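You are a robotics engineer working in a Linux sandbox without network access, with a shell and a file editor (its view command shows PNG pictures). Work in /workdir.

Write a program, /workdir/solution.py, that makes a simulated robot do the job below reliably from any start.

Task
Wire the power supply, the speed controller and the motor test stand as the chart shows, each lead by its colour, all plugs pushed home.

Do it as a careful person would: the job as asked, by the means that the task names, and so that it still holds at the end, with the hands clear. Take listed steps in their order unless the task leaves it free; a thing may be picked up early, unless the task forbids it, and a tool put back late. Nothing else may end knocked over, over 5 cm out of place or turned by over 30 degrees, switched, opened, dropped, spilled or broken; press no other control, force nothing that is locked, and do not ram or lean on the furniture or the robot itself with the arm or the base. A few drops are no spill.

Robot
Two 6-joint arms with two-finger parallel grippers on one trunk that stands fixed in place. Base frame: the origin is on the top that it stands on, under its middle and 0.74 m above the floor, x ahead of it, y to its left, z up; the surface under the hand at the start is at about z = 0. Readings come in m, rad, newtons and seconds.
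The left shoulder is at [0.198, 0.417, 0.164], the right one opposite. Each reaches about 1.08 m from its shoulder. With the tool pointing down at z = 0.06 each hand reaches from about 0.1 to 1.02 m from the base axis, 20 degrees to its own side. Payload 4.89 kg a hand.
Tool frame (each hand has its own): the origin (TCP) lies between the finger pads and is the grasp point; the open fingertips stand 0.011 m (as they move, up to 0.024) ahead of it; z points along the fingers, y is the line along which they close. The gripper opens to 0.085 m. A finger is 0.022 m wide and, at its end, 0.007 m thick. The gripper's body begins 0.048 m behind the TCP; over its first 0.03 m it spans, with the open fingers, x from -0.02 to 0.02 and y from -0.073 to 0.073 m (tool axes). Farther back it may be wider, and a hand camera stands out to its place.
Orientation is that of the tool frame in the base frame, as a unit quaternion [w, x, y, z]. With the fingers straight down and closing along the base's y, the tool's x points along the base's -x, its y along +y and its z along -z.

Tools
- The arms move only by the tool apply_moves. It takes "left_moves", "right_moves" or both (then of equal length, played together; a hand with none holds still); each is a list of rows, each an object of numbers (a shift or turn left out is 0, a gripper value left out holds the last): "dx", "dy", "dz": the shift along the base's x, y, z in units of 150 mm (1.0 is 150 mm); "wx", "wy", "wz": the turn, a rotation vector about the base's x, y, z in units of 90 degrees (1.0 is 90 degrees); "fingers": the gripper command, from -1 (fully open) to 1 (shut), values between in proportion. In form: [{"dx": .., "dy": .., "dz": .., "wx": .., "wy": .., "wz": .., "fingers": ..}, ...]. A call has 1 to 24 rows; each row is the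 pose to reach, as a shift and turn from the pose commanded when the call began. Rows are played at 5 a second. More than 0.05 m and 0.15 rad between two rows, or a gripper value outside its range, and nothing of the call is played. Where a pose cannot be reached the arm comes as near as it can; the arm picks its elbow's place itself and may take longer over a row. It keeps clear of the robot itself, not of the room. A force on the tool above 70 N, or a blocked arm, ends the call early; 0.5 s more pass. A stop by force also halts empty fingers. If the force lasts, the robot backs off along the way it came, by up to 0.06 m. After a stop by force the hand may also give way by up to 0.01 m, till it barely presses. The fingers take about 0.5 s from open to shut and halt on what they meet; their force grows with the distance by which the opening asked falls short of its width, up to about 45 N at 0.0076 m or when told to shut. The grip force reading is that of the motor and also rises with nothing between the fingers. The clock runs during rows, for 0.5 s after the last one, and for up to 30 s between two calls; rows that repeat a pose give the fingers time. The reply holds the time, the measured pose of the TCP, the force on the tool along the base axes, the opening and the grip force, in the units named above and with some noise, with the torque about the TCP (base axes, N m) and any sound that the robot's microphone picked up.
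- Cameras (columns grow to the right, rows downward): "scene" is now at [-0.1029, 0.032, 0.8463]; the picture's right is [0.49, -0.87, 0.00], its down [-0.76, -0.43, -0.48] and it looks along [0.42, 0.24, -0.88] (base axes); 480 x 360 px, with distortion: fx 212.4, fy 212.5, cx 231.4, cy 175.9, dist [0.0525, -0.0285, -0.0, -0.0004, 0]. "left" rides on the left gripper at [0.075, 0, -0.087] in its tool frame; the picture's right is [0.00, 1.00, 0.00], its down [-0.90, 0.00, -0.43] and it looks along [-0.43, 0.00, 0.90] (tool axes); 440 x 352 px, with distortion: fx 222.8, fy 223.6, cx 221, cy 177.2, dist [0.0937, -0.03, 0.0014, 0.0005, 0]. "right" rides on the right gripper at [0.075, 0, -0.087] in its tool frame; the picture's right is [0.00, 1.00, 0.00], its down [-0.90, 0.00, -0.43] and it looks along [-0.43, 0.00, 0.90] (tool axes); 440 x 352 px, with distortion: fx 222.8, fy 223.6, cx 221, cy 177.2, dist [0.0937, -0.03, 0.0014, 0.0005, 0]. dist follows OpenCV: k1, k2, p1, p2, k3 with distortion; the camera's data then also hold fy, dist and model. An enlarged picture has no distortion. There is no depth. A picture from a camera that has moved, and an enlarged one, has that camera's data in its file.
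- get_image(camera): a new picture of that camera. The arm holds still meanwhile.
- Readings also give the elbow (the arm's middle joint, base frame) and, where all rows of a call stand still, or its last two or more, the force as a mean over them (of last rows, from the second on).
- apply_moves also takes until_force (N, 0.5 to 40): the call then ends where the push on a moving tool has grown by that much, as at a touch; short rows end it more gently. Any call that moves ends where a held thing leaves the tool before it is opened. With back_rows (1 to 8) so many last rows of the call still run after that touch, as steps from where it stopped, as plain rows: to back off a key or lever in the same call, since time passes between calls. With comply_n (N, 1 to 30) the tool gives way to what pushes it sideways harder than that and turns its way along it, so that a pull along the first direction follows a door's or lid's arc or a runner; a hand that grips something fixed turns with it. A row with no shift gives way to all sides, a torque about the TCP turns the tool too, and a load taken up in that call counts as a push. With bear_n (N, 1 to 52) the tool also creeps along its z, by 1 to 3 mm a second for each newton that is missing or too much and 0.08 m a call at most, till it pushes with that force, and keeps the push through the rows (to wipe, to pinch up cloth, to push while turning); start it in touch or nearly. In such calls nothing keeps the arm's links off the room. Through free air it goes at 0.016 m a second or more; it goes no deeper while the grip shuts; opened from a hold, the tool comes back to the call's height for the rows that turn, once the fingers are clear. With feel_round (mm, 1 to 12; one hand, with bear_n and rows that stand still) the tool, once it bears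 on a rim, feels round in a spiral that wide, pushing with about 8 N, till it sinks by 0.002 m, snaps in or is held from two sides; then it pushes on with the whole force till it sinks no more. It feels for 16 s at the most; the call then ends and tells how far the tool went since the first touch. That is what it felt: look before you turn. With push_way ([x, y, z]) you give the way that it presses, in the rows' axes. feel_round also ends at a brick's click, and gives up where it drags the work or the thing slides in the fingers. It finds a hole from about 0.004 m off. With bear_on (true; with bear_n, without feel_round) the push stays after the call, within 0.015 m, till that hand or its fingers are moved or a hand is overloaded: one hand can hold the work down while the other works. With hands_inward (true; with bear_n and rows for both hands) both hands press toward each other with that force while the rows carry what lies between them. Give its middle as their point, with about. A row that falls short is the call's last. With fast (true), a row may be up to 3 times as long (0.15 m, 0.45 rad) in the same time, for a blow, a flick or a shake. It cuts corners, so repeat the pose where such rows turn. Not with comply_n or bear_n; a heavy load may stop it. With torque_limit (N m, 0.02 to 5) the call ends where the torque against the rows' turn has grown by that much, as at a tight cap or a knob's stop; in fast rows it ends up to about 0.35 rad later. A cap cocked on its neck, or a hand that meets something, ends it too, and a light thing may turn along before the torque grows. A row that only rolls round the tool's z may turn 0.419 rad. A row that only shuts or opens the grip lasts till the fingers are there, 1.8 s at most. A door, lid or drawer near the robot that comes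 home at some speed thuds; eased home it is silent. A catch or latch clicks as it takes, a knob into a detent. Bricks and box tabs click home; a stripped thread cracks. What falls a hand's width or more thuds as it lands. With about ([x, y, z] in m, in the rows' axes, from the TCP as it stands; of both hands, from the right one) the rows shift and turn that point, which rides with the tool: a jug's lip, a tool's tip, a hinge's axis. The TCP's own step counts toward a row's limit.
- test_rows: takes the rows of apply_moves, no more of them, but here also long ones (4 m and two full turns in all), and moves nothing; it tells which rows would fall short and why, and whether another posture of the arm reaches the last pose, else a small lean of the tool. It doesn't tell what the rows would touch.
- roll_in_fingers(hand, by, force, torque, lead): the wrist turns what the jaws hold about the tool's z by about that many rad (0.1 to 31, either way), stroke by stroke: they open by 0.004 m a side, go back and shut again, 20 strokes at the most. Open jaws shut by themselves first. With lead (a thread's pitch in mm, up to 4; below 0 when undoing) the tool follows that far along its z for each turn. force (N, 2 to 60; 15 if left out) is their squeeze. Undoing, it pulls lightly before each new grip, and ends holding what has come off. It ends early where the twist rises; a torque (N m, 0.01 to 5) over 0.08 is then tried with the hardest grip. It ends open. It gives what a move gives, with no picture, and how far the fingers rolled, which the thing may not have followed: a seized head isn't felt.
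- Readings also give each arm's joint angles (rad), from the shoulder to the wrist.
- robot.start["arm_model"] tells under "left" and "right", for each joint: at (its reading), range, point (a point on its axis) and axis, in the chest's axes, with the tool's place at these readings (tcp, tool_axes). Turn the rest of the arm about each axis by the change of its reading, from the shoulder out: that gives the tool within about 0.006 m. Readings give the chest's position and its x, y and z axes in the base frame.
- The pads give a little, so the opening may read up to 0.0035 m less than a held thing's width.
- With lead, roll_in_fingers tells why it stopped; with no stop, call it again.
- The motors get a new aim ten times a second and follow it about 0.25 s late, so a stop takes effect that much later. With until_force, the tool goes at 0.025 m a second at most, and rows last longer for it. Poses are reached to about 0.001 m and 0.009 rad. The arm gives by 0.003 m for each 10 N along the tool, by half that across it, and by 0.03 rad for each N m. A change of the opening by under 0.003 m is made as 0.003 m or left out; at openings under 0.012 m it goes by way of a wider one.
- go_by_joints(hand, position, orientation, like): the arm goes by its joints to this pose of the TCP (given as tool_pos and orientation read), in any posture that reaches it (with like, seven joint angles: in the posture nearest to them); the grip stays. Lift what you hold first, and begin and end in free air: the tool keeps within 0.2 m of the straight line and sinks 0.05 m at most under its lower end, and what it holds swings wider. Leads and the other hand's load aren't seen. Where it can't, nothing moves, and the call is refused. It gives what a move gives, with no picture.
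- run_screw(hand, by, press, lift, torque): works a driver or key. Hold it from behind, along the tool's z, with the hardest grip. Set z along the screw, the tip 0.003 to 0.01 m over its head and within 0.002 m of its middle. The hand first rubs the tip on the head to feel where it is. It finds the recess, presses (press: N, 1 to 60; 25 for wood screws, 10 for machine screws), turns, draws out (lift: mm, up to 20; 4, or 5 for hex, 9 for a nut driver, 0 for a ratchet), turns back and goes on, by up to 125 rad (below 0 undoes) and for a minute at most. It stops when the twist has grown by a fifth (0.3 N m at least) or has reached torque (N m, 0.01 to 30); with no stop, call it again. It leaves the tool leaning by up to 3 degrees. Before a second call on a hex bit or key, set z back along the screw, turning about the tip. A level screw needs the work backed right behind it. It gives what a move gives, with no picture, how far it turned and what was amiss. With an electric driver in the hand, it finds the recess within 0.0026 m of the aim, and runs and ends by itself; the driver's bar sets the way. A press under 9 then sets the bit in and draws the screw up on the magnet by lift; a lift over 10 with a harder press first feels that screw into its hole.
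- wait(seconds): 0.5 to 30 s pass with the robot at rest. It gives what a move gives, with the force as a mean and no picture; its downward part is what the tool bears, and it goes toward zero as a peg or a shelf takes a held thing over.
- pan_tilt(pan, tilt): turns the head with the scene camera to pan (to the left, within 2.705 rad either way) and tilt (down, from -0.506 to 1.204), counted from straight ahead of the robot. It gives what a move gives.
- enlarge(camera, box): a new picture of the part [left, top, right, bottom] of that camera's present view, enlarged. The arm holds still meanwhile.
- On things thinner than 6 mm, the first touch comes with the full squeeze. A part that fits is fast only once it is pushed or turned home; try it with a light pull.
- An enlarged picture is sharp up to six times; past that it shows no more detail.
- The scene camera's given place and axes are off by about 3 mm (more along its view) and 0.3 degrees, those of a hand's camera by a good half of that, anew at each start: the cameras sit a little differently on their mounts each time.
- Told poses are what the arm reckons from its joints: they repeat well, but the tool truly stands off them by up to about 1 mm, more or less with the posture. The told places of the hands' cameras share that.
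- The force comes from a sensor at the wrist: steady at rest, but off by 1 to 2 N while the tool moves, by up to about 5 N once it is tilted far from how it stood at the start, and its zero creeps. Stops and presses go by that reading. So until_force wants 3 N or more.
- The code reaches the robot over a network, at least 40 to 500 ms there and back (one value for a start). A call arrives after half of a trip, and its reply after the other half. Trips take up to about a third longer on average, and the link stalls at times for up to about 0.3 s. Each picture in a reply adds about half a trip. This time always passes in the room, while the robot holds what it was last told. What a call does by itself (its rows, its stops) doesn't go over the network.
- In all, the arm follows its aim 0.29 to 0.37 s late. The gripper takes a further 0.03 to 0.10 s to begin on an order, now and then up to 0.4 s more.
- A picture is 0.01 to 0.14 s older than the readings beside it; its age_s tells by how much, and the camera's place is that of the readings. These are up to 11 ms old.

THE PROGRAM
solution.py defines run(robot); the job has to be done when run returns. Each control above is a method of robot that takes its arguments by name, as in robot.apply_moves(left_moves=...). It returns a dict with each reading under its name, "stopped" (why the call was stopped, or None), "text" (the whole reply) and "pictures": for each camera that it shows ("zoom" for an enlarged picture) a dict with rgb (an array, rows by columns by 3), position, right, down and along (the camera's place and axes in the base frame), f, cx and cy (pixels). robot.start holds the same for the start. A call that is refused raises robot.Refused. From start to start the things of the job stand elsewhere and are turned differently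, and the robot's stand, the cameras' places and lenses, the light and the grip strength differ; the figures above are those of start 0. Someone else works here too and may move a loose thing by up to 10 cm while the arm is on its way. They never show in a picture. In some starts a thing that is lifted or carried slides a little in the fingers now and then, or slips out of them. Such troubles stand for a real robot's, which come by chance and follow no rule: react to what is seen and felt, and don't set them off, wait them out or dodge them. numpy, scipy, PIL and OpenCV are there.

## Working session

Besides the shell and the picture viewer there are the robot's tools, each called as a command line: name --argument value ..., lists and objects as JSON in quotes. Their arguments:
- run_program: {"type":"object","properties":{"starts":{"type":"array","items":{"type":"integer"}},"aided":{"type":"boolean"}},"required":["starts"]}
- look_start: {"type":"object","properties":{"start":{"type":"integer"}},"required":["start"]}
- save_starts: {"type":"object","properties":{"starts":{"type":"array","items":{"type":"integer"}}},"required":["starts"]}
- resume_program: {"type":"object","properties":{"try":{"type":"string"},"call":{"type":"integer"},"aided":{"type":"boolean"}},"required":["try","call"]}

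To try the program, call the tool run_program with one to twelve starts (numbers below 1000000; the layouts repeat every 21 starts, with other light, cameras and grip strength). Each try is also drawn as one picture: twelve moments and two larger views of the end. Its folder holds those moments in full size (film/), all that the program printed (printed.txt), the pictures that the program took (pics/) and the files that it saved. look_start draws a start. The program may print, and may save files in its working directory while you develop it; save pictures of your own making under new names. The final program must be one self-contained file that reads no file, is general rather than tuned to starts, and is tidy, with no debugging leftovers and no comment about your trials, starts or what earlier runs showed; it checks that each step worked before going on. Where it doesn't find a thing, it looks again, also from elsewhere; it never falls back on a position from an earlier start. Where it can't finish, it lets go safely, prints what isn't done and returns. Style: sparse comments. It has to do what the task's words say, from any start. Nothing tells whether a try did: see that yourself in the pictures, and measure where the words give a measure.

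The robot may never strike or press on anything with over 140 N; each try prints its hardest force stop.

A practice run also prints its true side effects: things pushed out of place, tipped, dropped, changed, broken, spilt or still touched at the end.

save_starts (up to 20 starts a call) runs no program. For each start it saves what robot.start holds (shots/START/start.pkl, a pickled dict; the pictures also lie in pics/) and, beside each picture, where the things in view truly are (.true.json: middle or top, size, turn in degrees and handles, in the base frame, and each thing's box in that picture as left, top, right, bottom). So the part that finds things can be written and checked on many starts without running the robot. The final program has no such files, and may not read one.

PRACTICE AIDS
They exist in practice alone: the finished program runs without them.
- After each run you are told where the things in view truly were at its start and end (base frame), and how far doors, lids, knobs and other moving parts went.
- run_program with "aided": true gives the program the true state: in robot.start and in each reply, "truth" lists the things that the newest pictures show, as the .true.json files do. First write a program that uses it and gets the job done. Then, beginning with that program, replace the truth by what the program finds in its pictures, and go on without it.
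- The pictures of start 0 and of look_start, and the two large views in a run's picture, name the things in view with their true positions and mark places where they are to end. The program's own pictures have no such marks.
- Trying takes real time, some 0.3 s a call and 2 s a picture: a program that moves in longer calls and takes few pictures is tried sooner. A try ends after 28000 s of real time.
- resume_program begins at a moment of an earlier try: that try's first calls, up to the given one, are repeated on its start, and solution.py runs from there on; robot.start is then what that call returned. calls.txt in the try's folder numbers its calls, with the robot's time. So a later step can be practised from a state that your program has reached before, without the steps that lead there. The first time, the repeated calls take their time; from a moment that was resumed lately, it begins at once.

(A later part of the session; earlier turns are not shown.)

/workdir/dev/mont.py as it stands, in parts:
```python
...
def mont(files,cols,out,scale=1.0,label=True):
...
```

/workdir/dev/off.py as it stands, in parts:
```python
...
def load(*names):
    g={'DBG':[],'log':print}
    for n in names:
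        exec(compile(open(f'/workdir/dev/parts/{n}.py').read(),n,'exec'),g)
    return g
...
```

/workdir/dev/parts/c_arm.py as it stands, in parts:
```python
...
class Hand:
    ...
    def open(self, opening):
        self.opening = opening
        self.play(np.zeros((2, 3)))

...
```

```bash
cd /workdir; sed -n '36,112p' runs/022_start3/log.txt | grep -v STATE | cut -c1-260
```

```text
 23 close_on<take mv3 3s t38.7 p[ 0.4455 -0.0374  0.0598] 283/45 j6 2.38 F[-1.2  1.7 -0.8] T[-0.33 -0.09  0.12] w0.0245 g0  
 24 close_on<take mv5 4s t40.4 p[ 0.4436 -0.0369  0.0252] 284/45 j6 2.39 F[-1.   1.4 -0.8] T[-0.31 -0.06  0.11] w0.0245 g0  
 25 close_on<take mv5 7s t43.2 p[ 0.4436 -0.0369  0.0252] 284/45 j6 2.39 F[-1.1  1.7 -0.8] T[-0.33 -0.08  0.11] w0.0119 g42  
LANDING 0.29 supply + [0.3544 0.4843 0.006 ] -50.74407014944436 -45.0
 26 first_end<wire_next mv18 22s t48.2 p[0.4214 0.0192 0.3603] 293/33 j6 2.46 F[-1.4  0.6 -1. ] T[-0.17 -0.16  0.11] w0.0119 g42  
 27 first_end<wire_next mv17 20s t52.4 p[0.4074 0.3869 0.3531] 347/-45 j6 2.89 F[ 1.8 -0.6 -2.2] T[ 0.05  0.34 -0.01] w0.0119 g41  
 28 first_end<wire_next mv16 16s t56.3 p[0.4083 0.6499 0.2335] 360/-45 j6 2.64 F[ 2.  -1.  -1.9] T[ 0.06  0.34 -0.09] w0.0119 g42  
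 29 first_end<wire_next mv15 18s t60.3 p[0.2432 0.6795 0.1191] 360/-45 j6 2.38 F[ 2.2 -0.2 -2.2] T[-0.04  0.43  0.  ] w0.0119 g42  
 30 sight<enter enlarge 1s 
      held [-0.2 -0.4  1.   0.4] 0.84 ring [ 0.   0.8 -0.9] 0.59
 31 enter<seat mv4 7s t62.5 p[0.2436 0.681  0.1068] 360/-45 j6 2.37 F[ 2.3 -0.4 -2. ] T[-0.02  0.42 -0.02] w0.0119 g42  
 32 enter<seat mv5 7s t64.3 p[0.2439 0.6806 0.1   ] 360/-45 j6 2.37 F[ 3.  -3.7  1.2] T[-0.21  0.39  0.07] w0.0119 g42  
      tip [ 0.5 -0.3 -4.2] depth 0.0
 33 push<seat mv5 7s t66.0 p[0.2444 0.6808 0.0925] 360/-46 j6 2.37 F[ 1.9 -5.8 13.1] T[-0.26  0.65  0.09] w0.0119 g42  
 34 push<seat mv5 7s t67.8 p[0.2445 0.6805 0.0882] 360/-46 j6 2.38 F[ 0.7 -7.4 18.7] T[-0.17  0.76  0.11] w0.0119 g42  heard: snap
 35 push<seat mv5 10s t69.5 p[0.2446 0.6804 0.0878] 360/-46 j6 2.38 F[-1.2 -8.6 26.2] T[-0.15  0.9   0.12] w0.0119 g42  
      tip [  0.3  -0.4 -16. ] True
 36 seat<first_end mv2 8s t71.3 p[0.2447 0.6803 0.088 ] 360/-46 j6 2.39 F[ 1.2 -0.8 -1. ] T[-0.03  0.36  0.  ] w0.0245 g0  
 37 seat<first_end mv5 6s t73.1 p[0.2936 0.6807 0.1294] 360/-45 j6 2.46 F[ 1.6 -0.4 -2.6] T[-0.02  0.41 -0.03] w0.0245 g0  
 38 take<second_end mv16 7s t77.0 p[0.317  0.5313 0.1358] 309/45 j6 0.57 F[-1.8  2.5 -0.8] T[-0.36 -0.18  0.02] w0.0853 g0  
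 39 look_close<take enlarge 1s 
SETBACK the red plug is not where it should be
 40 let_go<work mv5 3s t79.0 p[0.3164 0.5307 0.1648] 309/45 j6 0.58 F[-1.3  1.6 -0.3] T[-0.23 -0.11  0.02] w0.0245 g0  
 41 look_from<survey mv20 8s t83.7 p[0.4067 0.7101 0.3071] 180/5 j6 -0.95 F[ 0.2 -0.5 -0.9] T[ 0.07  0.05 -0.01] w0.0853 g0  
 42 survey<wire_next enlarge 1s 
 43 look_from<survey mv11 6s t87.4 p[0.4064 0.3892 0.3062] 180/5 j6 -0.29 F[ 0.5  0.  -0.2] T[-0.01  0.09  0.01] w0.0853 g0  
 44 survey<wire_next enlarge 1s 
 45 look_from<survey mv10 5s t90.8 p[0.4065 0.07   0.3071] 180/5 j6 0.49 F[ 0.6  0.  -0.1] T[0.   0.08 0.  ] w0.0853 g0  
 46 survey<wire_next enlarge 1s 
      black [0.3074 0.4076] 271 1.53 [0.5]
      black [0.2901 0.7741] 92 1.41 [0.9]
      red [0.278  0.5274] 253 1.52 []
      blue [0.4786 0.5449] 58 1.4 [0.28]
      blue [0.3904 0.2081] 282 1.38 [0.31]
      white [0.4224 0.7567] 82 1.56 [0.0]
      white [0.3797 0.3917] 266 1.39 [0.02]
      yellow [ 0.3027 -0.048 ] 271 1.61 []
      yellow [0.2984 0.3212] 87 1.53 []
CHOSE red None
 47 unplug<wire_next mv14 8s t95.2 p[0.3477 0.3876 0.2195] 274/-21 j6 1.59 F[ 0.7 -1.  -0.9] T[0.2  0.09 0.  ] w0.0245 g0  
 48 unplug<wire_next mv13 6s t98.5 p[0.2941 0.6811 0.1378] 360/-45 j6 2.46 F[ 1.7 -0.1 -2.3] T[-0.05  0.39  0.  ] w0.0245 g0  
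 49 unplug<wire_next mv9 7s t101.1 p[0.244  0.6795 0.089 ] 360/-45 j6 2.37 F[ 1.9  0.1 -1.9] T[-0.06  0.37  0.02] w0.0245 g0  
 50 unplug<wire_next mv5 9s t103.0 p[0.244  0.6798 0.089 ] 360/-45 j6 2.37 F[ 1.9  0.8 -1.8] T[-0.06  0.39  0.02] w0.0119 g31  
 51 unplug<wire_next mv10 12s t105.7 p[0.2439 0.6805 0.1234] 360/-45 j6 2.37 F[ 2.  -0.1 -2.4] T[-0.06  0.41  0.  ] w0.0119 g32  heard: pop
LANDING 0.64 supply + [0.3844 0.508  0.006 ] -42.17615482472762 -45.0
 52 first_end<wire_next mv14 16s t110.0 p[0.3692 0.6543 0.3597] 359/-45 j6 2.58 F[ 1.5  0.2 -2.5] T[-0.07  0.36  0.03] w0.0119 g32  
 53 first_end<wire_next mv14 16s t113.6 p[0.4344 0.3787 0.3532] 341/-45 j6 2.85 F[ 2.5 -0.7 -2.4] T[0.09 0.43 0.01] w0.0119 g32  
 54 first_end<wire_next mv16 17s t117.5 p[0.4389 0.65   0.2332] 360/-45 j6 2.67 F[ 1.8 -0.1 -2.3] T[-0.05  0.37  0.01] w0.0119 g31  
 55 first_end<wire_next mv16 19s t121.4 p[0.2429 0.6804 0.1197] 360/-45 j6 2.37 F[ 1.9 -0.1 -2.1] T[-0.05  0.39  0.  ] w0.0119 g32  
 56 sight<enter enlarge 1s 
      held [ 1.5 -0.3 -3.  -1.1] 0.86 ring [ 0.   0.  -1.2] 0.71
 57 enter<seat mv4 6s t123.7 p[0.2436 0.6798 0.108 ] 360/-45 j6 2.38 F[ 1.9  0.  -2. ] T[-0.06  0.38  0.02] w0.0119 g32  
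 58 enter<seat mv5 8s t125.4 p[0.2434 0.6802 0.0997] 360/-46 j6 2.38 F[ 1.2 -0.6  2.8] T[-0.1   0.49  0.04] w0.0119 g32  
      tip [ 0.4  0.6 -5.6] depth 0.0
 59 push<seat mv5 8s t127.2 p[0.2438 0.6802 0.0932] 360/-46 j6 2.39 F[ 1.5 -0.8 12.4] T[-0.14  0.77  0.07] w0.0119 g32  
 60 push<seat mv5 7s t128.9 p[0.2449 0.6803 0.0897] 360/-46 j6 2.39 F[ 0.7 -1.6 17.9] T[-0.13  0.75  0.03] w0.0116 g31  
 61 push<seat mv5 9s t130.7 p[0.2448 0.6805 0.087 ] 360/-47 j6 2.39 F[ 0.8 -1.4 27.2] T[-0.18  0.82  0.03] w0.0116 g32  
      tip [  1.1   0.9 -18. ] False
 62 shove<seat mv2 11s t132.9 p[0.2448 0.6805 0.0872] 360/-47 j6 2.39 F[ 1.4  0.2 -2.2] T[-0.09  0.35  0.03] w0.0177 g0  
 63 shove<seat mv3 4s t134.2 p[0.2436 0.6795 0.0947] 360/-46 j6 2.38 F[ 1.6 -0.8 -3. ] T[ 0.    0.45 -0.07] w0.0177 g0  
 64 shove<seat mv10 5s t136.9 p[0.2327 0.6811 0.112 ] 360/-20 j6 2.00 F[ 1.5 -0.2 -0.9] T[ 0.01  0.23 -0.01] w0.0177 g0  
 65 shove<seat mv5 11s t139.3 p[0.233  0.6807 0.1134] 360/-20 j6 2.00 F[ 0.9 -1.2  4.4] T[ 0.01  0.25 -0.03] w0.0075 g31  
 66 push<shove mv5 11s t141.0 p[0.2333 0.6812 0.1132] 360/-20 j6 2.00 F[ 0.1 -5.4 26.6] T[-0.15  0.45  0.01] w0.0075 g31  
 67 push<shove mv5 12s t142.8 p[0.2335 0.6812 0.113 ] 360/-20 j6 2.00 F[-0.3 -6.4 31.8] T[-0.2   0.5   0.02] w0.0075 g31  
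 68 push<shove mv5 9s t144.5 p[0.2336 0.6813 0.1129] 360/-20 j6 2.00 F[-1.4 -8.1 37.7] T[-0.21  0.53  0.04] w0.0075 g31  
 69 push<shove mv5 9s t146.2 p[0.2337 0.6813 0.1128] 360/-21 j6 2.00 F[-2.1 -9.6 43.3] T[-0.27  0.58  0.06] w0.0075 g31  
 70 push<shove mv5 12s t148.0 p[0.2337 0.6813 0.1127] 360/-21 j6 2.00 F[-2.3 -9.7 43.8] T[-0.26  0.56  0.05] w0.0075 g31  
      shoved 4.2 False
 71 seat<first_end mv2 10s t150.2 p[0.2338 0.681  0.1128] 360/-21 j6 2.01 F[ 1.4 -0.4 -1.3] T[ 0.03  0.25 -0.02] w0.0235 g0  
 72 seat<first_end mv5 3s t151.9 p[0.2828 0.6811 0.146 ] 360/-20 j6 2.13 F[ 1.  -0.2 -1.5] T[ 0.    0.22 -0.01] w0.0235 g0  
 73 unplug<seat mv5 3s t153.6 p[0.2939 0.6811 0.1382] 360/-45 j6 2.46 F[ 1.9 -0.1 -2.1] T[-0.07  0.39  0.01] w0.0235 g0  
 74 unplug<seat mv9 7s t156.2 p[0.2431 0.6807 0.0884] 360/-45 j6 2.37 F[ 2.2 -0.1 -2.3] T[-0.04  0.43  0.  ] w0.0235 g0  
 75 unplug<seat mv5 11s t158.3 p[0.2432 0.6806 0.0884] 360/-45 j6 2.37 F[ 2.  -0.3 -2.1] T[-0.04  0.42 -0.03] w0.0119 g26  
 76 unplug<seat mv10 13s t161.1 p[0.2433 0.6805 0.1233] 360/-45 j6 2.37 F[ 1.7  0.1 -2.5] T[-0.08  0.4   0.02] w0.0116 g26  
SETBACK the red plug does not go home in supply +
```

```bash
cd /workdir; sed -n '532,566p' runs/022_start3/log.txt | grep -v STATE | cut -c1-240; echo; sed -n '208,242p' runs/022_start0/log.txt | grep -v STATE | cut -c1-240
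```

```text
367 first_end<wire_next mv17 30s t807.7 p[0.4168 0.3785 0.36  ] 286/35 j6 1.07 F[-1.   1.3 -0.8] T[-0.28 -0.09  0.07] w0.0119 g34  
368 first_end<wire_next mv17 24s t811.8 p[0.4194 0.6598 0.3586] 360/-30 j6 2.49 F[ 1.2 -0.5 -2.1] T[ 0.03  0.28 -0.05] w0.0119 g34  
369 first_end<wire_next mv15 18s t815.6 p[0.4187 0.4024 0.2386] 354/-30 j6 2.86 F[ 1.5 -0.6 -1.6] T[ 0.05  0.3  -0.05] w0.0119 g34  
370 first_end<wire_next mv15 22s t819.3 p[0.2436 0.3804 0.0941] 360/-45 j6 2.95 F[ 2.1 -0.5 -2.8] T[ 0.    0.48 -0.05] w0.0119 g34  
371 sight<enter enlarge 1s 
      held [ 0.5 -0.4 -5.1 -0.4] 0.85 ring [ 0.   0.1 -0.2] 0.68
372 enter<seat mv4 9s t821.6 p[0.2445 0.3796 0.0826] 360/-48 j6 2.96 F[ 2.   0.2 -2.8] T[-0.08  0.49  0.02] w0.0119 g34  
373 enter<seat mv5 10s t823.4 p[0.2444 0.3797 0.075 ] 360/-48 j6 2.96 F[1.8 1.1 0.8] T[ 0.03  0.52 -0.06] w0.0116 g34  
      tip [-0.2  0.3 -4.5] depth 0.0
374 push<seat mv5 10s t825.1 p[0.2445 0.3799 0.0685] 360/-49 j6 2.96 F[ 0.6 -0.3 10.1] T[-0.04  0.71 -0.03] w0.0116 g33  
375 push<seat mv5 10s t826.8 p[0.2451 0.3797 0.066 ] 360/-49 j6 2.97 F[ 1.3  0.6 18.2] T[-0.01  0.83 -0.04] w0.0116 g34  
376 push<seat mv5 9s t828.6 p[0.2451 0.3795 0.0613] 360/-49 j6 2.97 F[ 2.   1.4 18.1] T[ 0.03  0.88 -0.06] w0.0116 g34  
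      tip [ -0.1   0.1 -18. ] False
377 shove<seat mv2 6s t830.3 p[0.2451 0.3796 0.0612] 360/-49 j6 2.97 F[ 1.8 -0.3 -2.6] T[-0.03  0.45 -0.03] w0.0177 g0  
378 shove<seat mv3 3s t831.7 p[0.2442 0.3791 0.0713] 360/-48 j6 2.96 F[ 2.   0.  -3.6] T[-0.06  0.57  0.01] w0.0177 g0  
379 shove<seat mv11 7s t834.6 p[0.2324 0.3803 0.0879] 360/-20 j6 2.77 F[ 1.1 -0.7 -1.4] T[ 0.07  0.21 -0.05] w0.0177 g0  
380 shove<seat mv5 14s t837.0 p[0.2335 0.3806 0.0897] 360/-20 j6 2.77 F[-0.2 -0.7  4.2] T[-0.05  0.32 -0.01] w0.0075 g31  
381 push<shove mv5 14s t838.7 p[0.2344 0.3807 0.0889] 360/-20 j6 2.77 F[-2.2 -1.4 23.8] T[-0.03  0.56 -0.01] w0.0075 g31  
382 push<shove mv5 15s t840.4 p[0.2346 0.381  0.0888] 360/-21 j6 2.77 F[-3.  -3.8 30.6] T[-0.11  0.59  0.01] w0.0075 g31  
383 push<shove mv5 14s t842.1 p[0.2347 0.381  0.0887] 360/-21 j6 2.77 F[-2.6 -2.9 36. ] T[-0.13  0.57  0.01] w0.0075 g31  
384 push<shove mv5 14s t843.9 p[0.2348 0.3811 0.0883] 360/-21 j6 2.77 F[-3.6 -3.8 42.9] T[-0.11  0.72  0.01] w0.0075 g32  
385 push<shove mv5 15s t845.6 p[0.2349 0.3811 0.0882] 360/-21 j6 2.77 F[-3.4 -3.7 42.9] T[-0.14  0.71  0.01] w0.0075 g32  
      shoved 3.7 False
386 seat<first_end mv2 13s t847.8 p[0.2348 0.381  0.0885] 360/-21 j6 2.77 F[ 1.3 -0.5 -1.6] T[ 0.04  0.26 -0.03] w0.0235 g0  
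387 seat<first_end mv5 5s t849.6 p[0.2826 0.3806 0.124 ] 360/-20 j6 2.84 F[ 1.1 -0.1 -1.3] T[ 0.    0.22 -0.03] w0.0235 g0  
388 unplug<seat mv5 4s t851.3 p[0.2933 0.3799 0.1139] 360/-45 j6 2.97 F[ 1.8 -0.3 -1.8] T[-0.03  0.36 -0.03] w0.0235 g0  
389 unplug<seat mv9 6s t853.9 p[0.2432 0.3803 0.0642] 360/-45 j6 2.94 F[ 2.  -0.5 -2.8] T[-0.01  0.48 -0.05] w0.0235 g0  
390 unplug<seat mv5 7s t855.8 p[0.2432 0.3802 0.0641] 360/-45 j6 2.94 F[ 1.6 -0.4 -2.4] T[-0.02  0.45 -0.04] w0.0119 g42  
391 unplug<seat mv10 17s t858.5 p[0.2435 0.3804 0.099 ] 360/-45 j6 2.94 F[ 1.6 -0.5 -2.9] T[-0.01  0.43 -0.05] w0.0116 g42  
SETBACK the yellow plug does not go home in A
392 let_go<work mv5 9s t860.3 p[0.2431 0.3802 0.1293] 360/-45 j6 2.95 F[ 2.1 -0.5 -2.8] T[ 0.    0.47 -0.06] w0.0116 g41  
393 let_go<work mv24 33s t866.0 p[0.3076 0.3695 0.1322] 205/7 j6 0.06 F[ 0.6 -0.6 -1.5] T[ 0.06  0.12 -0.03] w0.0119 g42  
394 let_go<work mv23 35s t871.4 p[0.3539 0.3903 0.0375] 90/45 j6 -1.27 F[ 0.4 -1.7 -1.6] T[ 0.36  0.03 -0.03] w0.0116 g42  
395 let_go<work mv2 5s t872.7 p[0.3538 0.3903 0.0374] 90/45 j6 -1.27 F[ 0.4 -1.6 -1.7] T[ 0.36  0.03 -0.03] w0.0235 g0  
396 let_go<work mv2 3s t873.9 p[0.354  0.3904 0.1172] 90/45 j6 -1.28 F[ 0.9 -2.  -1.8] T[0.44 0.09 0.01] w0.0235 g0  

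138 first_end<wire_next mv15 20s t298.6 p[ 0.4506 -0.0711  0.3638] -0/-15 j6 -2.53 F[0.  0.6 1.2] T[-0.06 -0.07  0.07] w0.0120 g45  
139 first_end<wire_next mv16 20s t302.6 p[0.45   0.2005 0.2269] 7/-15 j6 -2.85 F[0.  0.1 1.6] T[ 0.04 -0.1   0.03] w0.0120 g45  
140 first_end<wire_next mv15 18s t306.5 p[0.2447 0.2091 0.094 ] 0/-45 j6 -2.99 F[0.1 3.  4.1] T[-0.2  -0.43  0.38] w0.0120 g45  
141 sight<enter enlarge 1s 
      held [-0.9 -0.4  2.   0.4] 0.89 ring [-0.   1.1  1.5] 0.71
142 enter<seat mv4 8s t309.1 p[0.2449 0.2106 0.0837] 0/-45 j6 -3.00 F[-0.1  2.7  3.8] T[-0.17 -0.4   0.34] w0.0120 g45  
143 enter<seat mv5 7s t310.9 p[0.2448 0.2104 0.0795] 0/-45 j6 -3.00 F[-0.7  2.4  4.5] T[-0.17 -0.36  0.35] w0.0120 g45  
      tip [-0.2  0.4 -1.4] depth 0.0
144 enter<seat mv5 8s t312.8 p[0.2445 0.21   0.0762] 0/-45 j6 -3.00 F[-1.   1.9  7.2] T[-0.16 -0.23  0.35] w0.0120 g45  
      tip [-0.5  0.  -4.7] depth 0.0
145 push<seat mv5 7s t314.7 p[0.2447 0.2101 0.0699] 0/-46 j6 -3.00 F[-1.5  2.5 15.9] T[-0.18 -0.17  0.38] w0.0120 g45  
146 push<seat mv5 8s t316.5 p[0.2451 0.21   0.0679] 0/-46 j6 -3.00 F[-2.6  3.  27.1] T[-0.21  0.11  0.35] w0.0120 g45  
147 push<seat mv5 6s t318.4 p[0.2454 0.2099 0.0675] 0/-46 j6 -3.00 F[-2.1  4.  31.3] T[-0.13  0.12  0.28] w0.0120 g45  
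148 push<seat mv5 7s t320.2 p[0.2459 0.2102 0.0652] 0/-46 j6 -3.00 F[-0.6  1.7 35.2] T[-0.17  0.18  0.31] w0.0120 g45  
149 push<seat mv5 10s t322.1 p[0.2458 0.2103 0.0611] 0/-46 j6 -3.00 F[-1.3  2.4 37.1] T[-0.25  0.17  0.39] w0.0120 g45  
      tip [  0.1   0.2 -19.5] False
150 shove<seat mv2 13s t324.3 p[0.2458 0.2105 0.0614] 0/-46 j6 -3.00 F[-0.4  4.1  4.4] T[-0.09 -0.4   0.31] w0.0177 g0  
151 shove<seat mv3 6s t325.8 p[0.2445 0.2096 0.068 ] 0/-45 j6 -3.00 F[0.2 2.5 3.2] T[-0.14 -0.29  0.31] w0.0177 g0  
152 shove<seat mv10 6s t328.6 p[0.2331 0.2108 0.0895] 0/-20 j6 -2.89 F[0.4 1.1 1.1] T[-0.07  0.    0.07] w0.0177 g0  
153 shove<seat mv5 11s t331.1 p[0.2331 0.2106 0.0895] 0/-20 j6 -2.89 F[0.4 0.9 1.4] T[-0.07  0.    0.08] w0.0076 g36  
154 push<shove mv5 12s t332.9 p[0.2341 0.2106 0.0894] 0/-21 j6 -2.90 F[-5.3  2.5 30.6] T[-0.05  0.3   0.1 ] w0.0076 g36  
155 push<shove mv5 11s t334.8 p[0.2342 0.2106 0.0893] 0/-21 j6 -2.90 F[-4.2  2.1 36.7] T[-0.03  0.38  0.08] w0.0076 g36  
156 push<shove mv5 12s t336.6 p[0.2343 0.2106 0.0891] 0/-21 j6 -2.90 F[-6.   2.9 43.3] T[-0.09  0.39  0.1 ] w0.0076 g36  
157 push<shove mv5 12s t338.5 p[0.2346 0.2107 0.0886] 0/-21 j6 -2.90 F[-7.   3.  49.2] T[-0.06  0.48  0.1 ] w0.0076 g37  
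158 push<shove mv5 13s t340.3 p[0.2347 0.2107 0.0886] 0/-21 j6 -2.90 F[-7.4  3.1 50.4] T[-0.05  0.5   0.08] w0.0076 g37  
      shoved 2.3 False
159 seat<first_end mv2 8s t342.2 p[0.2344 0.2108 0.0888] 0/-21 j6 -2.90 F[0.3 0.7 1.5] T[-0.04 -0.03  0.06] w0.0244 g0  
160 seat<first_end mv5 3s t344.0 p[0.2835 0.2115 0.1245] 0/-20 j6 -2.92 F[-0.4  0.9  1.3] T[-0.06 -0.11  0.08] w0.0244 g0  
161 unplug<seat mv5 4s t345.9 p[0.2943 0.2099 0.116 ] 0/-45 j6 -3.01 F[-0.4  2.6  3.5] T[-0.15 -0.39  0.35] w0.0244 g0  
162 unplug<seat mv9 8s t348.5 p[0.243  0.2106 0.0647] 0/-45 j6 -3.00 F[0.2 2.  3.3] T[-0.07 -0.32  0.27] w0.0244 g0  
163 unplug<seat mv5 7s t350.7 p[0.2431 0.2104 0.0655] 0/-45 j6 -3.00 F[0.1 2.1 3.6] T[-0.08 -0.31  0.29] w0.0120 g35  
164 unplug<seat mv10 13s t353.6 p[0.2435 0.2109 0.1009] 0/-45 j6 -3.00 F[-0.6  2.3  2.9] T[-0.13 -0.38  0.31] w0.0120 g35  
SETBACK the blue plug does not go home in U
165 let_go<work mv5 8s t355.5 p[0.2436 0.2109 0.1311] 0/-45 j6 -3.00 F[-0.4  2.3  3. ] T[-0.13 -0.37  0.3 ] w0.0120 g35  
166 let_go<work mv24 32s t361.2 p[0.3084 0.2216 0.1331] 155/7 j6 -0.18 F[-0.3 -0.2  0.6] T[ 0.04 -0.05  0.02] w0.0120 g35  
```

```bash
cd /workdir; ls runs/022_start3/pics | head -30; ls runs/022_start3/pics | wc -l; head -60 runs/022_start3/calls.txt | cut -c1-150 | tail -8; cat dev/mont.py
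```

```text
000_left.json
000_left.png
000_right.json
000_right.png
000_scene.json
000_scene.png
005_left.json
005_left.png
008_left.json
008_left.png
009_zoom.json
009_zoom.png
010_left.json
010_left.png
012_zoom.json
012_zoom.png
015_zoom.json
015_zoom.png
017_zoom.json
017_zoom.png
019_zoom.json
019_zoom.png
022_zoom.json
022_zoom.png
024_zoom.json
024_zoom.png
027_zoom.json
027_zoom.png
038_zoom.json
038_zoom.png
148
53 113.6 s apply_moves
54 117.5 s apply_moves
55 121.4 s apply_moves
56 121.6 s enlarge
57 123.7 s apply_moves
58 125.4 s apply_moves
59 127.2 s apply_moves
60 128.9 s apply_moves
import sys,cv2,numpy as np
def mont(files,cols,out,scale=1.0,label=True):
    ims=[]
    for f in files:
        im=cv2.imread(f) if isinstance(f,str) else f
        if scale!=1: im=cv2.resize(im,None,fx=scale,fy=scale,interpolation=cv2.INTER_AREA if scale<1 else cv2.INTER_CUBIC)
        if label and isinstance(f,str): cv2.putText(im,f[-34:],(3,12),0,0.4,(0,255,255),1)
        ims.append(im)
    h=max(i.shape[0] for i in ims);w=max(i.shape[1] for i in ims)
    rows=-(-len(ims)//cols)
    M=np.zeros((rows*h,cols*w,3),np.uint8)
    for k,i in enumerate(ims): M[k//cols*h:k//cols*h+i.shape[0],k%cols*w:k%cols*w+i.shape[1]]=i
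    cv2.imwrite(out,M)
if __name__=='__main__':
    mont(sys.argv[4:],int(sys.argv[2]),sys.argv[1],float(sys.argv[3]))
```

```bash
cd /workdir; python3 - <<'E'
import glob,re,sys
def pic(run,call):
    # k-th enlarge call -> k-th zoom file
    calls=[l.split() for l in open(f'runs/{run}/calls.txt') if re.match(r'\d',l)]
    en=[int(c[0]) for c in calls if c[-1]=='enlarge']
    z=sorted(glob.glob(f'runs/{run}/pics/*_zoom.png'))
    return z[en.index(call)]
open('dev/pic.py','w').write('''import glob,re,sys
from mont import mont
def pic(run,call):
    calls=[l.split() for l in open(f'/workdir/runs/{run}/calls.txt') if re.match(r'\\d',l)]
    en=[int(c[0]) for c in calls if c[-1]=='enlarge']
    z=sorted(glob.glob(f'/workdir/runs/{run}/pics/*_zoom.png'))
    return z[en.index(call)] if call>0 else z[call]
if __name__=='__main__':
    fs=[]
    for a in sys.argv[3:]:
        if '_' in a: run=a
        else: fs.append(pic(run,int(a)))
    mont(fs,int(sys.argv[1]),'/workdir/dev/m1.png',float(sys.argv[2]))
''')
E
cd dev; python3 pic.py 3 0.7 022_start3 30 56 371 39 022_start0 141; python3 -c "
import cv2;print(cv2.imread('m1.png').shape)"
```

```text
(492, 924, 3)
```

View /workdir/dev/m1.png

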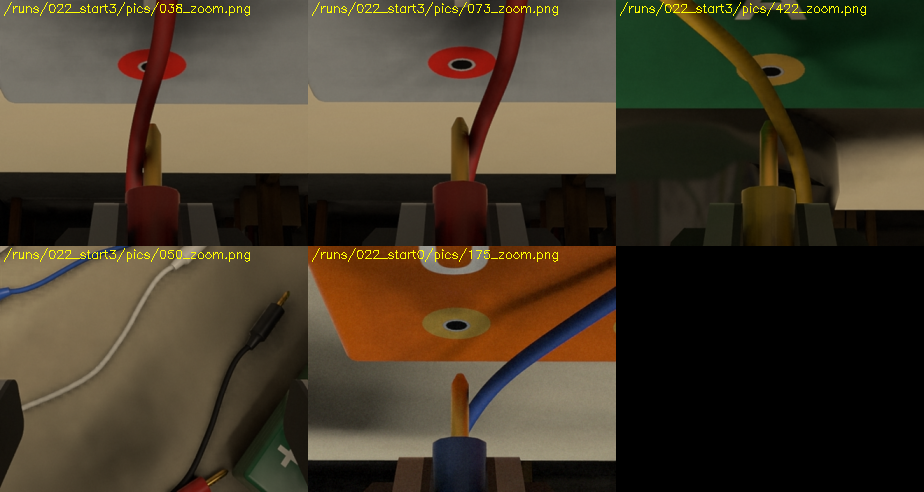

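```bash
cd /workdir/dev; python3 pic.py 3 1.2 022_start3 42 44 022_start0 195 197 199 2>&1 | tail -1; sed -n '266,312p' ../runs/022_start0/log.txt | grep -v STATE | cut -c1-200
```

```text
ValueError: 195 is not in list
LANDING 0.53 B [0.3559 0.5801 0.006 ] 50.742722186122585 -45.0
181 first_end<wire_next mv20 22s t398.1 p[0.377  0.2254 0.3605] 273/23 j6 1.51 F[-0.5 -0.6  1.3] T[ 0.18 -0.06  0.03] w0.0120 g45  
182 first_end<wire_next mv19 21s t402.7 p[0.4097 0.664  0.3528] 360/-45 j6 2.63 F[-0.1  2.3  3.9] T[-0.13 -0.46  0.3 ] w0.0120 g44  
183 first_end<wire_next mv16 16s t406.8 p[0.4081 0.4008 0.2334] 348/-45 j6 2.87 F[0.  2.2 3.1] T[-0.17 -0.33  0.29] w0.0120 g45  
184 first_end<wire_next mv15 14s t410.6 p[0.2456 0.3846 0.0945] 360/-45 j6 2.94 F[-0.1  2.7  4.3] T[-0.16 -0.45  0.36] w0.0120 g45  
185 sight<enter enlarge 1s 
      held [ 1.5 -0.   1.5  0. ] 0.86 ring [0.  1.1 2.1] 0.71
186 enter<seat mv4 7s t413.2 p[0.2464 0.3851 0.0866] 360/-45 j6 2.93 F[0.1 2.  4. ] T[-0.07 -0.39  0.28] w0.0120 g45  
187 enter<seat mv5 5s t415.1 p[0.2464 0.385  0.0829] 360/-45 j6 2.93 F[-0.6  2.3  7.3] T[-0.13 -0.36  0.3 ] w0.0120 g45  
      tip [ 0.8 -0.4 -1. ] depth 0.0
188 enter<seat mv5 4s t416.9 p[0.2465 0.385  0.0828] 360/-45 j6 2.94 F[-0.6  2.  12.5] T[-0.14 -0.27  0.3 ] w0.0120 g45  
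      tip [ 0.7 -0.5 -1. ] depth 0.0
189 enter<seat mv4 7s t418.6 p[0.2447 0.3838 0.0928] 360/-45 j6 2.93 F[0.2 2.6 3.3] T[-0.15 -0.31  0.3 ] w0.0120 g45  
190 sight<enter enlarge 2s 
      held [ 1.5 -0.4  2.   0.4] 0.86 ring [0.  0.9 1.9] 0.71
191 enter<seat mv4 9s t421.1 p[0.2434 0.3856 0.0857] 360/-45 j6 2.93 F[0.1 2.3 4.2] T[-0.13 -0.4   0.33] w0.0120 g45  
192 enter<seat mv5 8s t423.0 p[0.2435 0.3853 0.0815] 360/-45 j6 2.94 F[1.8 2.2 4.8] T[-0.07 -0.49  0.31] w0.0120 g45  
      tip [ 0.3  0.5 -1.3] depth -2.7
193 enter<seat mv5 9s t424.8 p[0.2436 0.3852 0.0785] 360/-45 j6 2.94 F[0.  1.1 6.5] T[-0.18 -0.46  0.37] w0.0120 g45  
      tip [ 0.1  0.4 -4.2] depth -2.7
194 push<seat mv5 10s t426.7 p[0.244  0.3856 0.071 ] 360/-45 j6 2.94 F[ 0.3 -1.6 13.2] T[-0.25 -0.26  0.38] w0.0120 g45  
195 push<seat mv5 9s t428.5 p[0.2444 0.3851 0.067 ] 360/-46 j6 2.94 F[ 0.7 -0.6 27.4] T[-0.21  0.02  0.43] w0.0120 g45  heard: snap
196 push<seat mv5 7s t430.4 p[0.2447 0.385  0.0669] 360/-46 j6 2.94 F[-0.2 -0.6 34.6] T[-0.15  0.2   0.46] w0.0120 g45  
      tip [  0.4   0.2 -15.5] True
197 seat<first_end mv2 6s t432.2 p[0.2448 0.3849 0.0668] 360/-46 j6 2.94 F[-0.1  2.4  4.5] T[-0.1  -0.47  0.35] w0.0244 g0  
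198 seat<first_end mv5 4s t434.1 p[0.2929 0.3852 0.1091] 360/-45 j6 2.96 F[0.  2.4 3.7] T[-0.14 -0.37  0.31] w0.0244 g0  
199 take<second_end mv21 11s t439.2 p[0.3195 0.457  0.1219] 221/1 j6 0.04 F[ 0.1 -0.4  0.7] T[0.06 0.01 0.  ] w0.0851 g0  
200 take<second_end mv20 11s t444.0 p[0.3431 0.5253 0.1356] 91/45 j6 -1.89 F[-0.6  1.2  0.8] T[-0.19 -0.11 -0.11] w0.0851 g0  
201 look_close<take enlarge 1s 
SETBACK the blue plug is not where it should be
202 let_go<work mv5 6s t446.3 p[0.3429 0.5251 0.1653] 91/45 j6 -1.90 F[-0.3  1.3  0.2] T[-0.15 -0.06 -0.06] w0.0244 g0  
203 look_from<survey mv15 13s t450.1 p[0.4084 0.7596 0.3066] 180/5 j6 -1.01 F[ 0.2 -0.6  0.8] T[0.06 0.02 0.04] w0.0851 g0  
204 survey<wire_next enlarge 3s 
205 look_from<survey mv11 15s t453.7 p[0.4077 0.4394 0.307 ] 180/5 j6 -0.42 F[0.4 0.7 1.1] T[-0.11  0.09  0.04] w0.0851 g0  
206 survey<wire_next enlarge 1s 
207 look_from<survey mv11 7s t457.4 p[0.408  0.1198 0.307 ] 180/5 j6 0.39 F[0.2 0.4 1.2] T[-0.05  0.04  0.02] w0.0851 g0  
208 survey<wire_next enlarge 1s 
      blue [0.4038 0.3519] 17 1.48 [1.17]
      white [0.3879 0.6983] 94 1.46 [0.0]
      white [0.4166 0.3297] 268 1.4 [0.57]
      yellow [ 0.3009 -0.048 ] 270 1.56 [0.9]
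      yellow [0.3016 0.3225] 88 1.55 [0.08]
CHOSE blue (1.17, array([0.4038, 0.3519]), 34)
209 unplug<wire_next mv14 7s t461.8 p[0.3498 0.2573 0.2078] 273/-21 j6 2.01 F[ 0.5 -0.2  0.5] T[-0.01  0.    0.05] w0.0237 g0  
210 unplug<wire_next mv13 6s t465.3 p[0.2952 0.3854 0.1165] 360/-45 j6 2.96 F[0.2 1.9 4.2] T[-0.06 -0.42  0.26] w0.0237 g0  
```

```bash
cd /workdir/dev; python3 pic.py 3 1.2 022_start3 42 44 022_start0 204 206 201 185 2>&1 | tail -1
```

```text
(no output)
```

View /workdir/dev/m1.png

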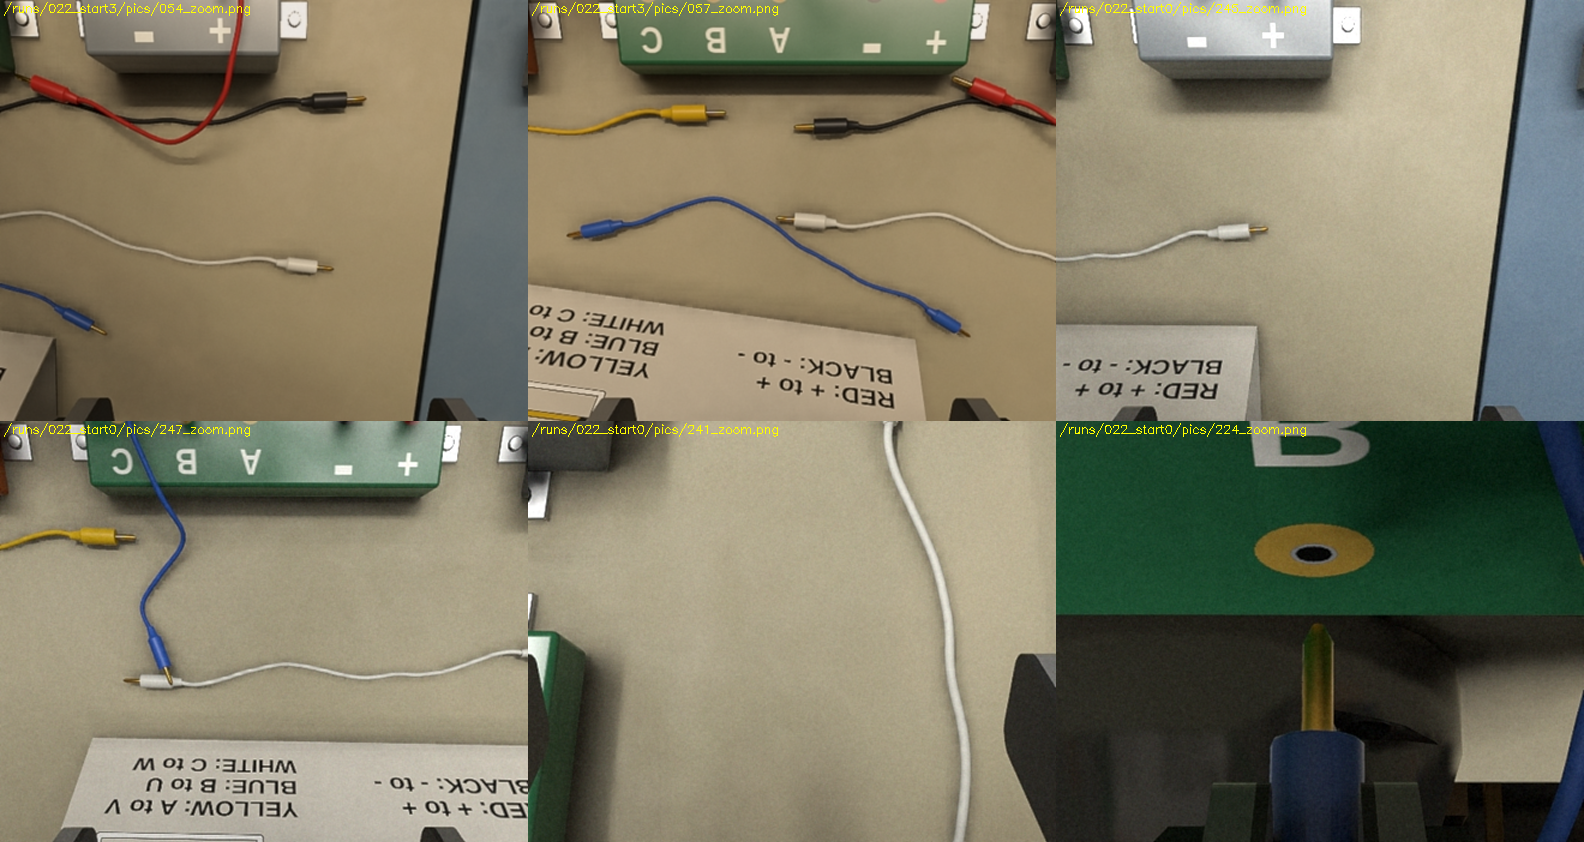

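```bash
cd /workdir/dev; python3 pic.py 3 1.0 022_start2 -3 -2 -1 022_start13 -3 -2 -1 2>&1 | tail -1; tail -4 ../runs/022_start2/log.txt | cut -c1-200;  tail -4 ../runs/022_start13/log.txt | cut -c1-200; python3 mont.py m2.png 2 1.5 ../runs/022_start2/film/11* ../runs/022_start13/film/11*
```

```text
303 look_from<inspect mv9 12s t730.6 p[0.3625 0.3359 0.1618] 180/32 j6 -0.09 F[-0.4  0.1 -2. ] T[0.   0.09 0.06] w0.0851 g0  
304 inspect<work enlarge 2s 
305 look_from<inspect mv9 16s t733.7 p[0.3631 0.0635 0.1618] 180/32 j6 0.39 F[-0.4  0.  -2.2] T[-0.01  0.1   0.04] w0.0851 g0  
306 inspect<work enlarge 2s 
310 look_from<inspect mv9 14s t660.0 p[0.3608 0.2377 0.1618] 180/32 j6 0.09 F[-0.2  0.1 -1.3] T[0.07 0.15 0.05] w0.0852 g0  
311 inspect<work enlarge 1s 
312 look_from<inspect mv9 16s t662.7 p[ 0.3606 -0.0351  0.1611] 180/32 j6 0.52 F[-0.6  0.7 -1.2] T[-0.02  0.11  0.12] w0.0852 g0  
313 inspect<work enlarge 1s 
```

View /workdir/dev/m1.png

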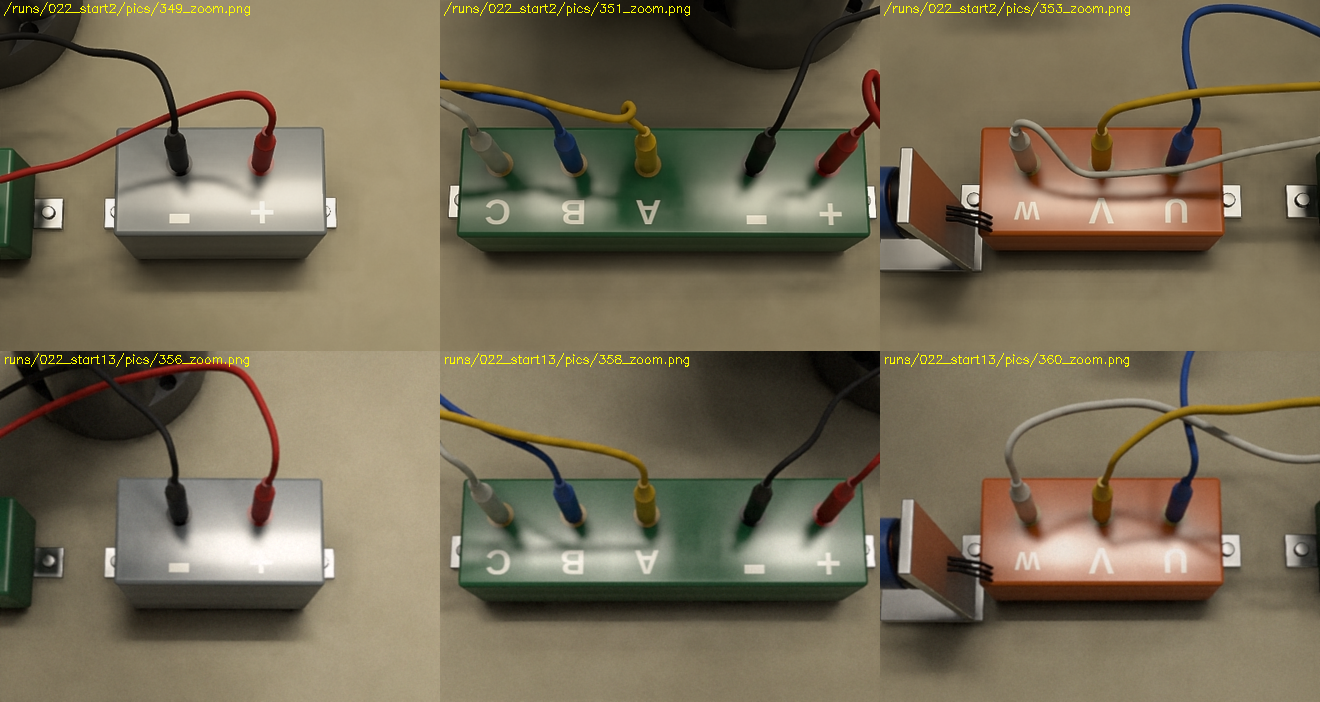

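View /workdir/runs/022_start13/film.png

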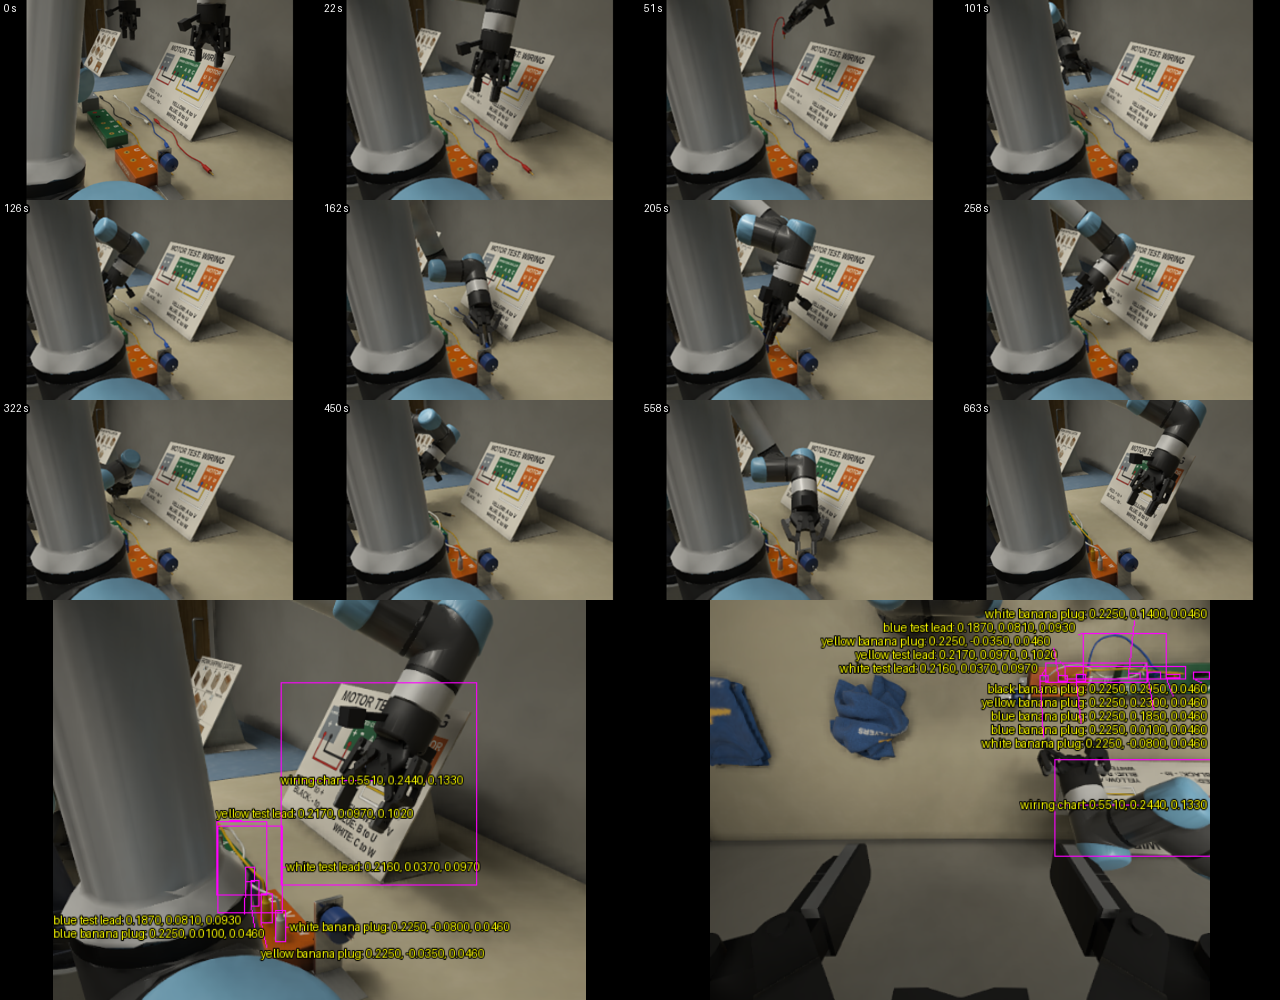

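```bash
cd /workdir; cat runs/022_start13/pics/356_zoom.json | head -c 1500; echo; ls runs/022_start13/pics | grep -v "zoom\|left\|right\|scene" | head; grep -n "^STATE" runs/022_start13/log.txt | cut -c1-20; grep -n "second_end<\|CHOSE\|LANDING" runs/022_start13/log.txt | cut -c1-150 | head -40; python3 - <<'E'
import pickle
for s in (0,2,13,7):
    d=pickle.load(open(f'/workdir/shots/{s}/start.pkl','rb'))
    print(s,d['chest position'],d['arm_model']['left']['point'][:2])
E
```

```text
{"position": [0.3439, 0.5047, 0.3007], "right": [0.0012, 1.0, 0.0019], "down": [0.9932, -0.0011, -0.1164], "along": [-0.1164, 0.0021, -0.9932], "f": 410.1, "cx": 220.9, "cy": 313.8, "age_s": 0.097}
18:STATE 17 {'row': 
65:STATE 47 {'row': 
73:STATE2 53 {'row':
93:STATE3 68 {'row':
94:STATE 68 {'row': 
138:STATE 97 {'row':
163:STATE2 116 {'row
196:STATE3 142 {'row
197:STATE 142 {'row'
240:STATE 172 {'row'
248:STATE2 178 {'row
268:STATE3 193 {'row
269:STATE 193 {'row'
309:STATE 222 {'row'
332:STATE2 240 {'row
352:STATE3 255 {'row
353:STATE 255 {'row'
393:STATE 285 {'row'
401:STATE2 291 {'row
421:STATE3 306 {'row
34:CHOSE red (0.0, array([ 0.3962, -0.1281]), 0)
41:LANDING 0.77 supply + [0.3537 0.3333 0.006 ] -50.85383233672873 -45.0
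72: 53 second_end<wire_next mv2 5s t107.1 p[0.3369 0.3489 0.0551] 270/45 j6 0.59 F[-0.5  0.1 -1. ] T[-0.11 -0.14  0.1 ] w0.0120 g25  
74: 54 second_end<wire_next mv19 19s t111.8 p[0.2951 0.3319 0.2549] 345/-40 j6 2.93 F[-0.2 -0.2 -1.5] T[0.14 0.16 0.01] w0.0116 g25  
75: 55 second_end<wire_next mv18 21s t116.1 p[0.2435 0.3358 0.0941] 350/-45 j6 2.98 F[-0.3 -0.8 -1.6] T[0.16 0.19 0.02] w0.0116 g25  
109:CHOSE blue (0.07, array([0.3602, 0.0285]), 0)
116:LANDING 0.26 U [0.3634 0.1985 0.006 ] 47.878412420887344 -14.999999999999998
162:116 second_end<wire_next mv2 8s t250.1 p[0.3211 0.1489 0.0549] -0/45 j6 -2.56 F[ 1.4 -0.4 -0.7] T[-0.12  0.02  0.07] w0.0124 g38  
164:117 second_end<wire_next mv17 27s t254.3 p[0.2706 0.1846 0.241 ] -0/-45 j6 -2.97 F[ 0.1 -0.9 -1.8] T[ 0.22  0.26 -0.01] w0.0124 g39  
165:118 second_end<wire_next mv17 25s t258.4 p[0.2418 0.1847 0.0939] 0/-45 j6 -2.96 F[-0.5 -0.3 -1.3] T[0.13 0.14 0.04] w0.0120 g39  
209:CHOSE white (0.0, array([0.3831, 0.5871]), 0)
216:LANDING 0.22 C [0.3736 0.3202 0.006 ] 45.03017159267285 -14.999999999999998
247:178 second_end<wire_next mv3 10s t373.4 p[0.353  0.2945 0.0548] 42/45 j6 -2.05 F[ 1.6 -0.1 -0.7] T[-0.06  0.15  0.14] w0.0120 g34  
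249:179 second_end<wire_next mv19 35s t378.1 p[ 0.2976 -0.0102  0.1823] 22/-36 j6 -2.32 F[-0.1  0.3 -1.4] T[0.01 0.1  0.08] w0.0120 g35  
250:180 second_end<wire_next mv18 31s t382.4 p[ 0.2398 -0.0737  0.0941] 20/-45 j6 -2.30 F[-0.4  0.  -1.5] T[0.05 0.13 0.09] w0.0120 g34  
279:CHOSE black (0.4, array([0.3218, 0.6089]), 17)
286:LANDING 0.4 supply - [0.3636 0.2903 0.006 ] -48.10399945639535 -29.999999999999996
331:240 second_end<wire_next mv3 12s t509.8 p[0.3724 0.3475 0.0552] 290/45 j6 0.90 F[ 0.4 -0.4 -1. ] T[-0.06 -0.1   0.  ] w0.0120 g30  
333:241 second_end<wire_next mv18 41s t514.2 p[0.2626 0.2644 0.2611] 330/-45 j6 2.97 F[ 0.5 -0.1 -1.4] T[0.13 0.25 0.04] w0.0120 g30  
334:242 second_end<wire_next mv18 41s t518.6 p[0.24   0.2849 0.0949] 330/-45 j6 2.94 F[ 0.  -0.7 -1.2] T[0.19 0.19 0.05] w0.0120 g30  
362:CHOSE yellow (0.55, array([ 0.3055, -0.0816]), 331)
369:LANDING 0.09 V [0.3633 0.1535 0.006 ] 47.878412420887344 -29.999999999999996
400:291 second_end<wire_next mv2 10s t619.9 p[0.3408 0.1291 0.0548] 58/45 j6 -1.14 F[ 1.1  0.1 -0.9] T[-0.04  0.12  0.15] w0.0120 g36  
402:292 second_end<wire_next mv15 45s t623.7 p[0.3007 0.1925 0.1411] 17/-33 j6 -2.78 F[-0.8 -0.4 -1.1] T[0.09 0.01 0.06] w0.0120 g36  
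403:293 second_end<wire_next mv15 48s t627.5 p[0.242  0.2328 0.0942] 10/-45 j6 -2.97 F[-0.5 -0.7 -1.2] T[0.12 0.12 0.07] w0.0120 g36  
0 [0.0, 0.0001, 0.164] [[0.06, 0.42, 0.0], [0.198, 0.4166, 0.0]]
2 [-0.0, 0.0, 0.164] [[0.06, 0.42, 0.0], [0.1977, 0.4297, 0.0]]
13 [-0.0, 0.0, 0.1641] [[0.06, 0.42, 0.0], [0.1426, 0.3094, 0.0]]
7 [0.0001, -0.0002, 0.164] [[0.06, 0.42, 0.0], [0.1537, 0.3187, 0.0]]
```

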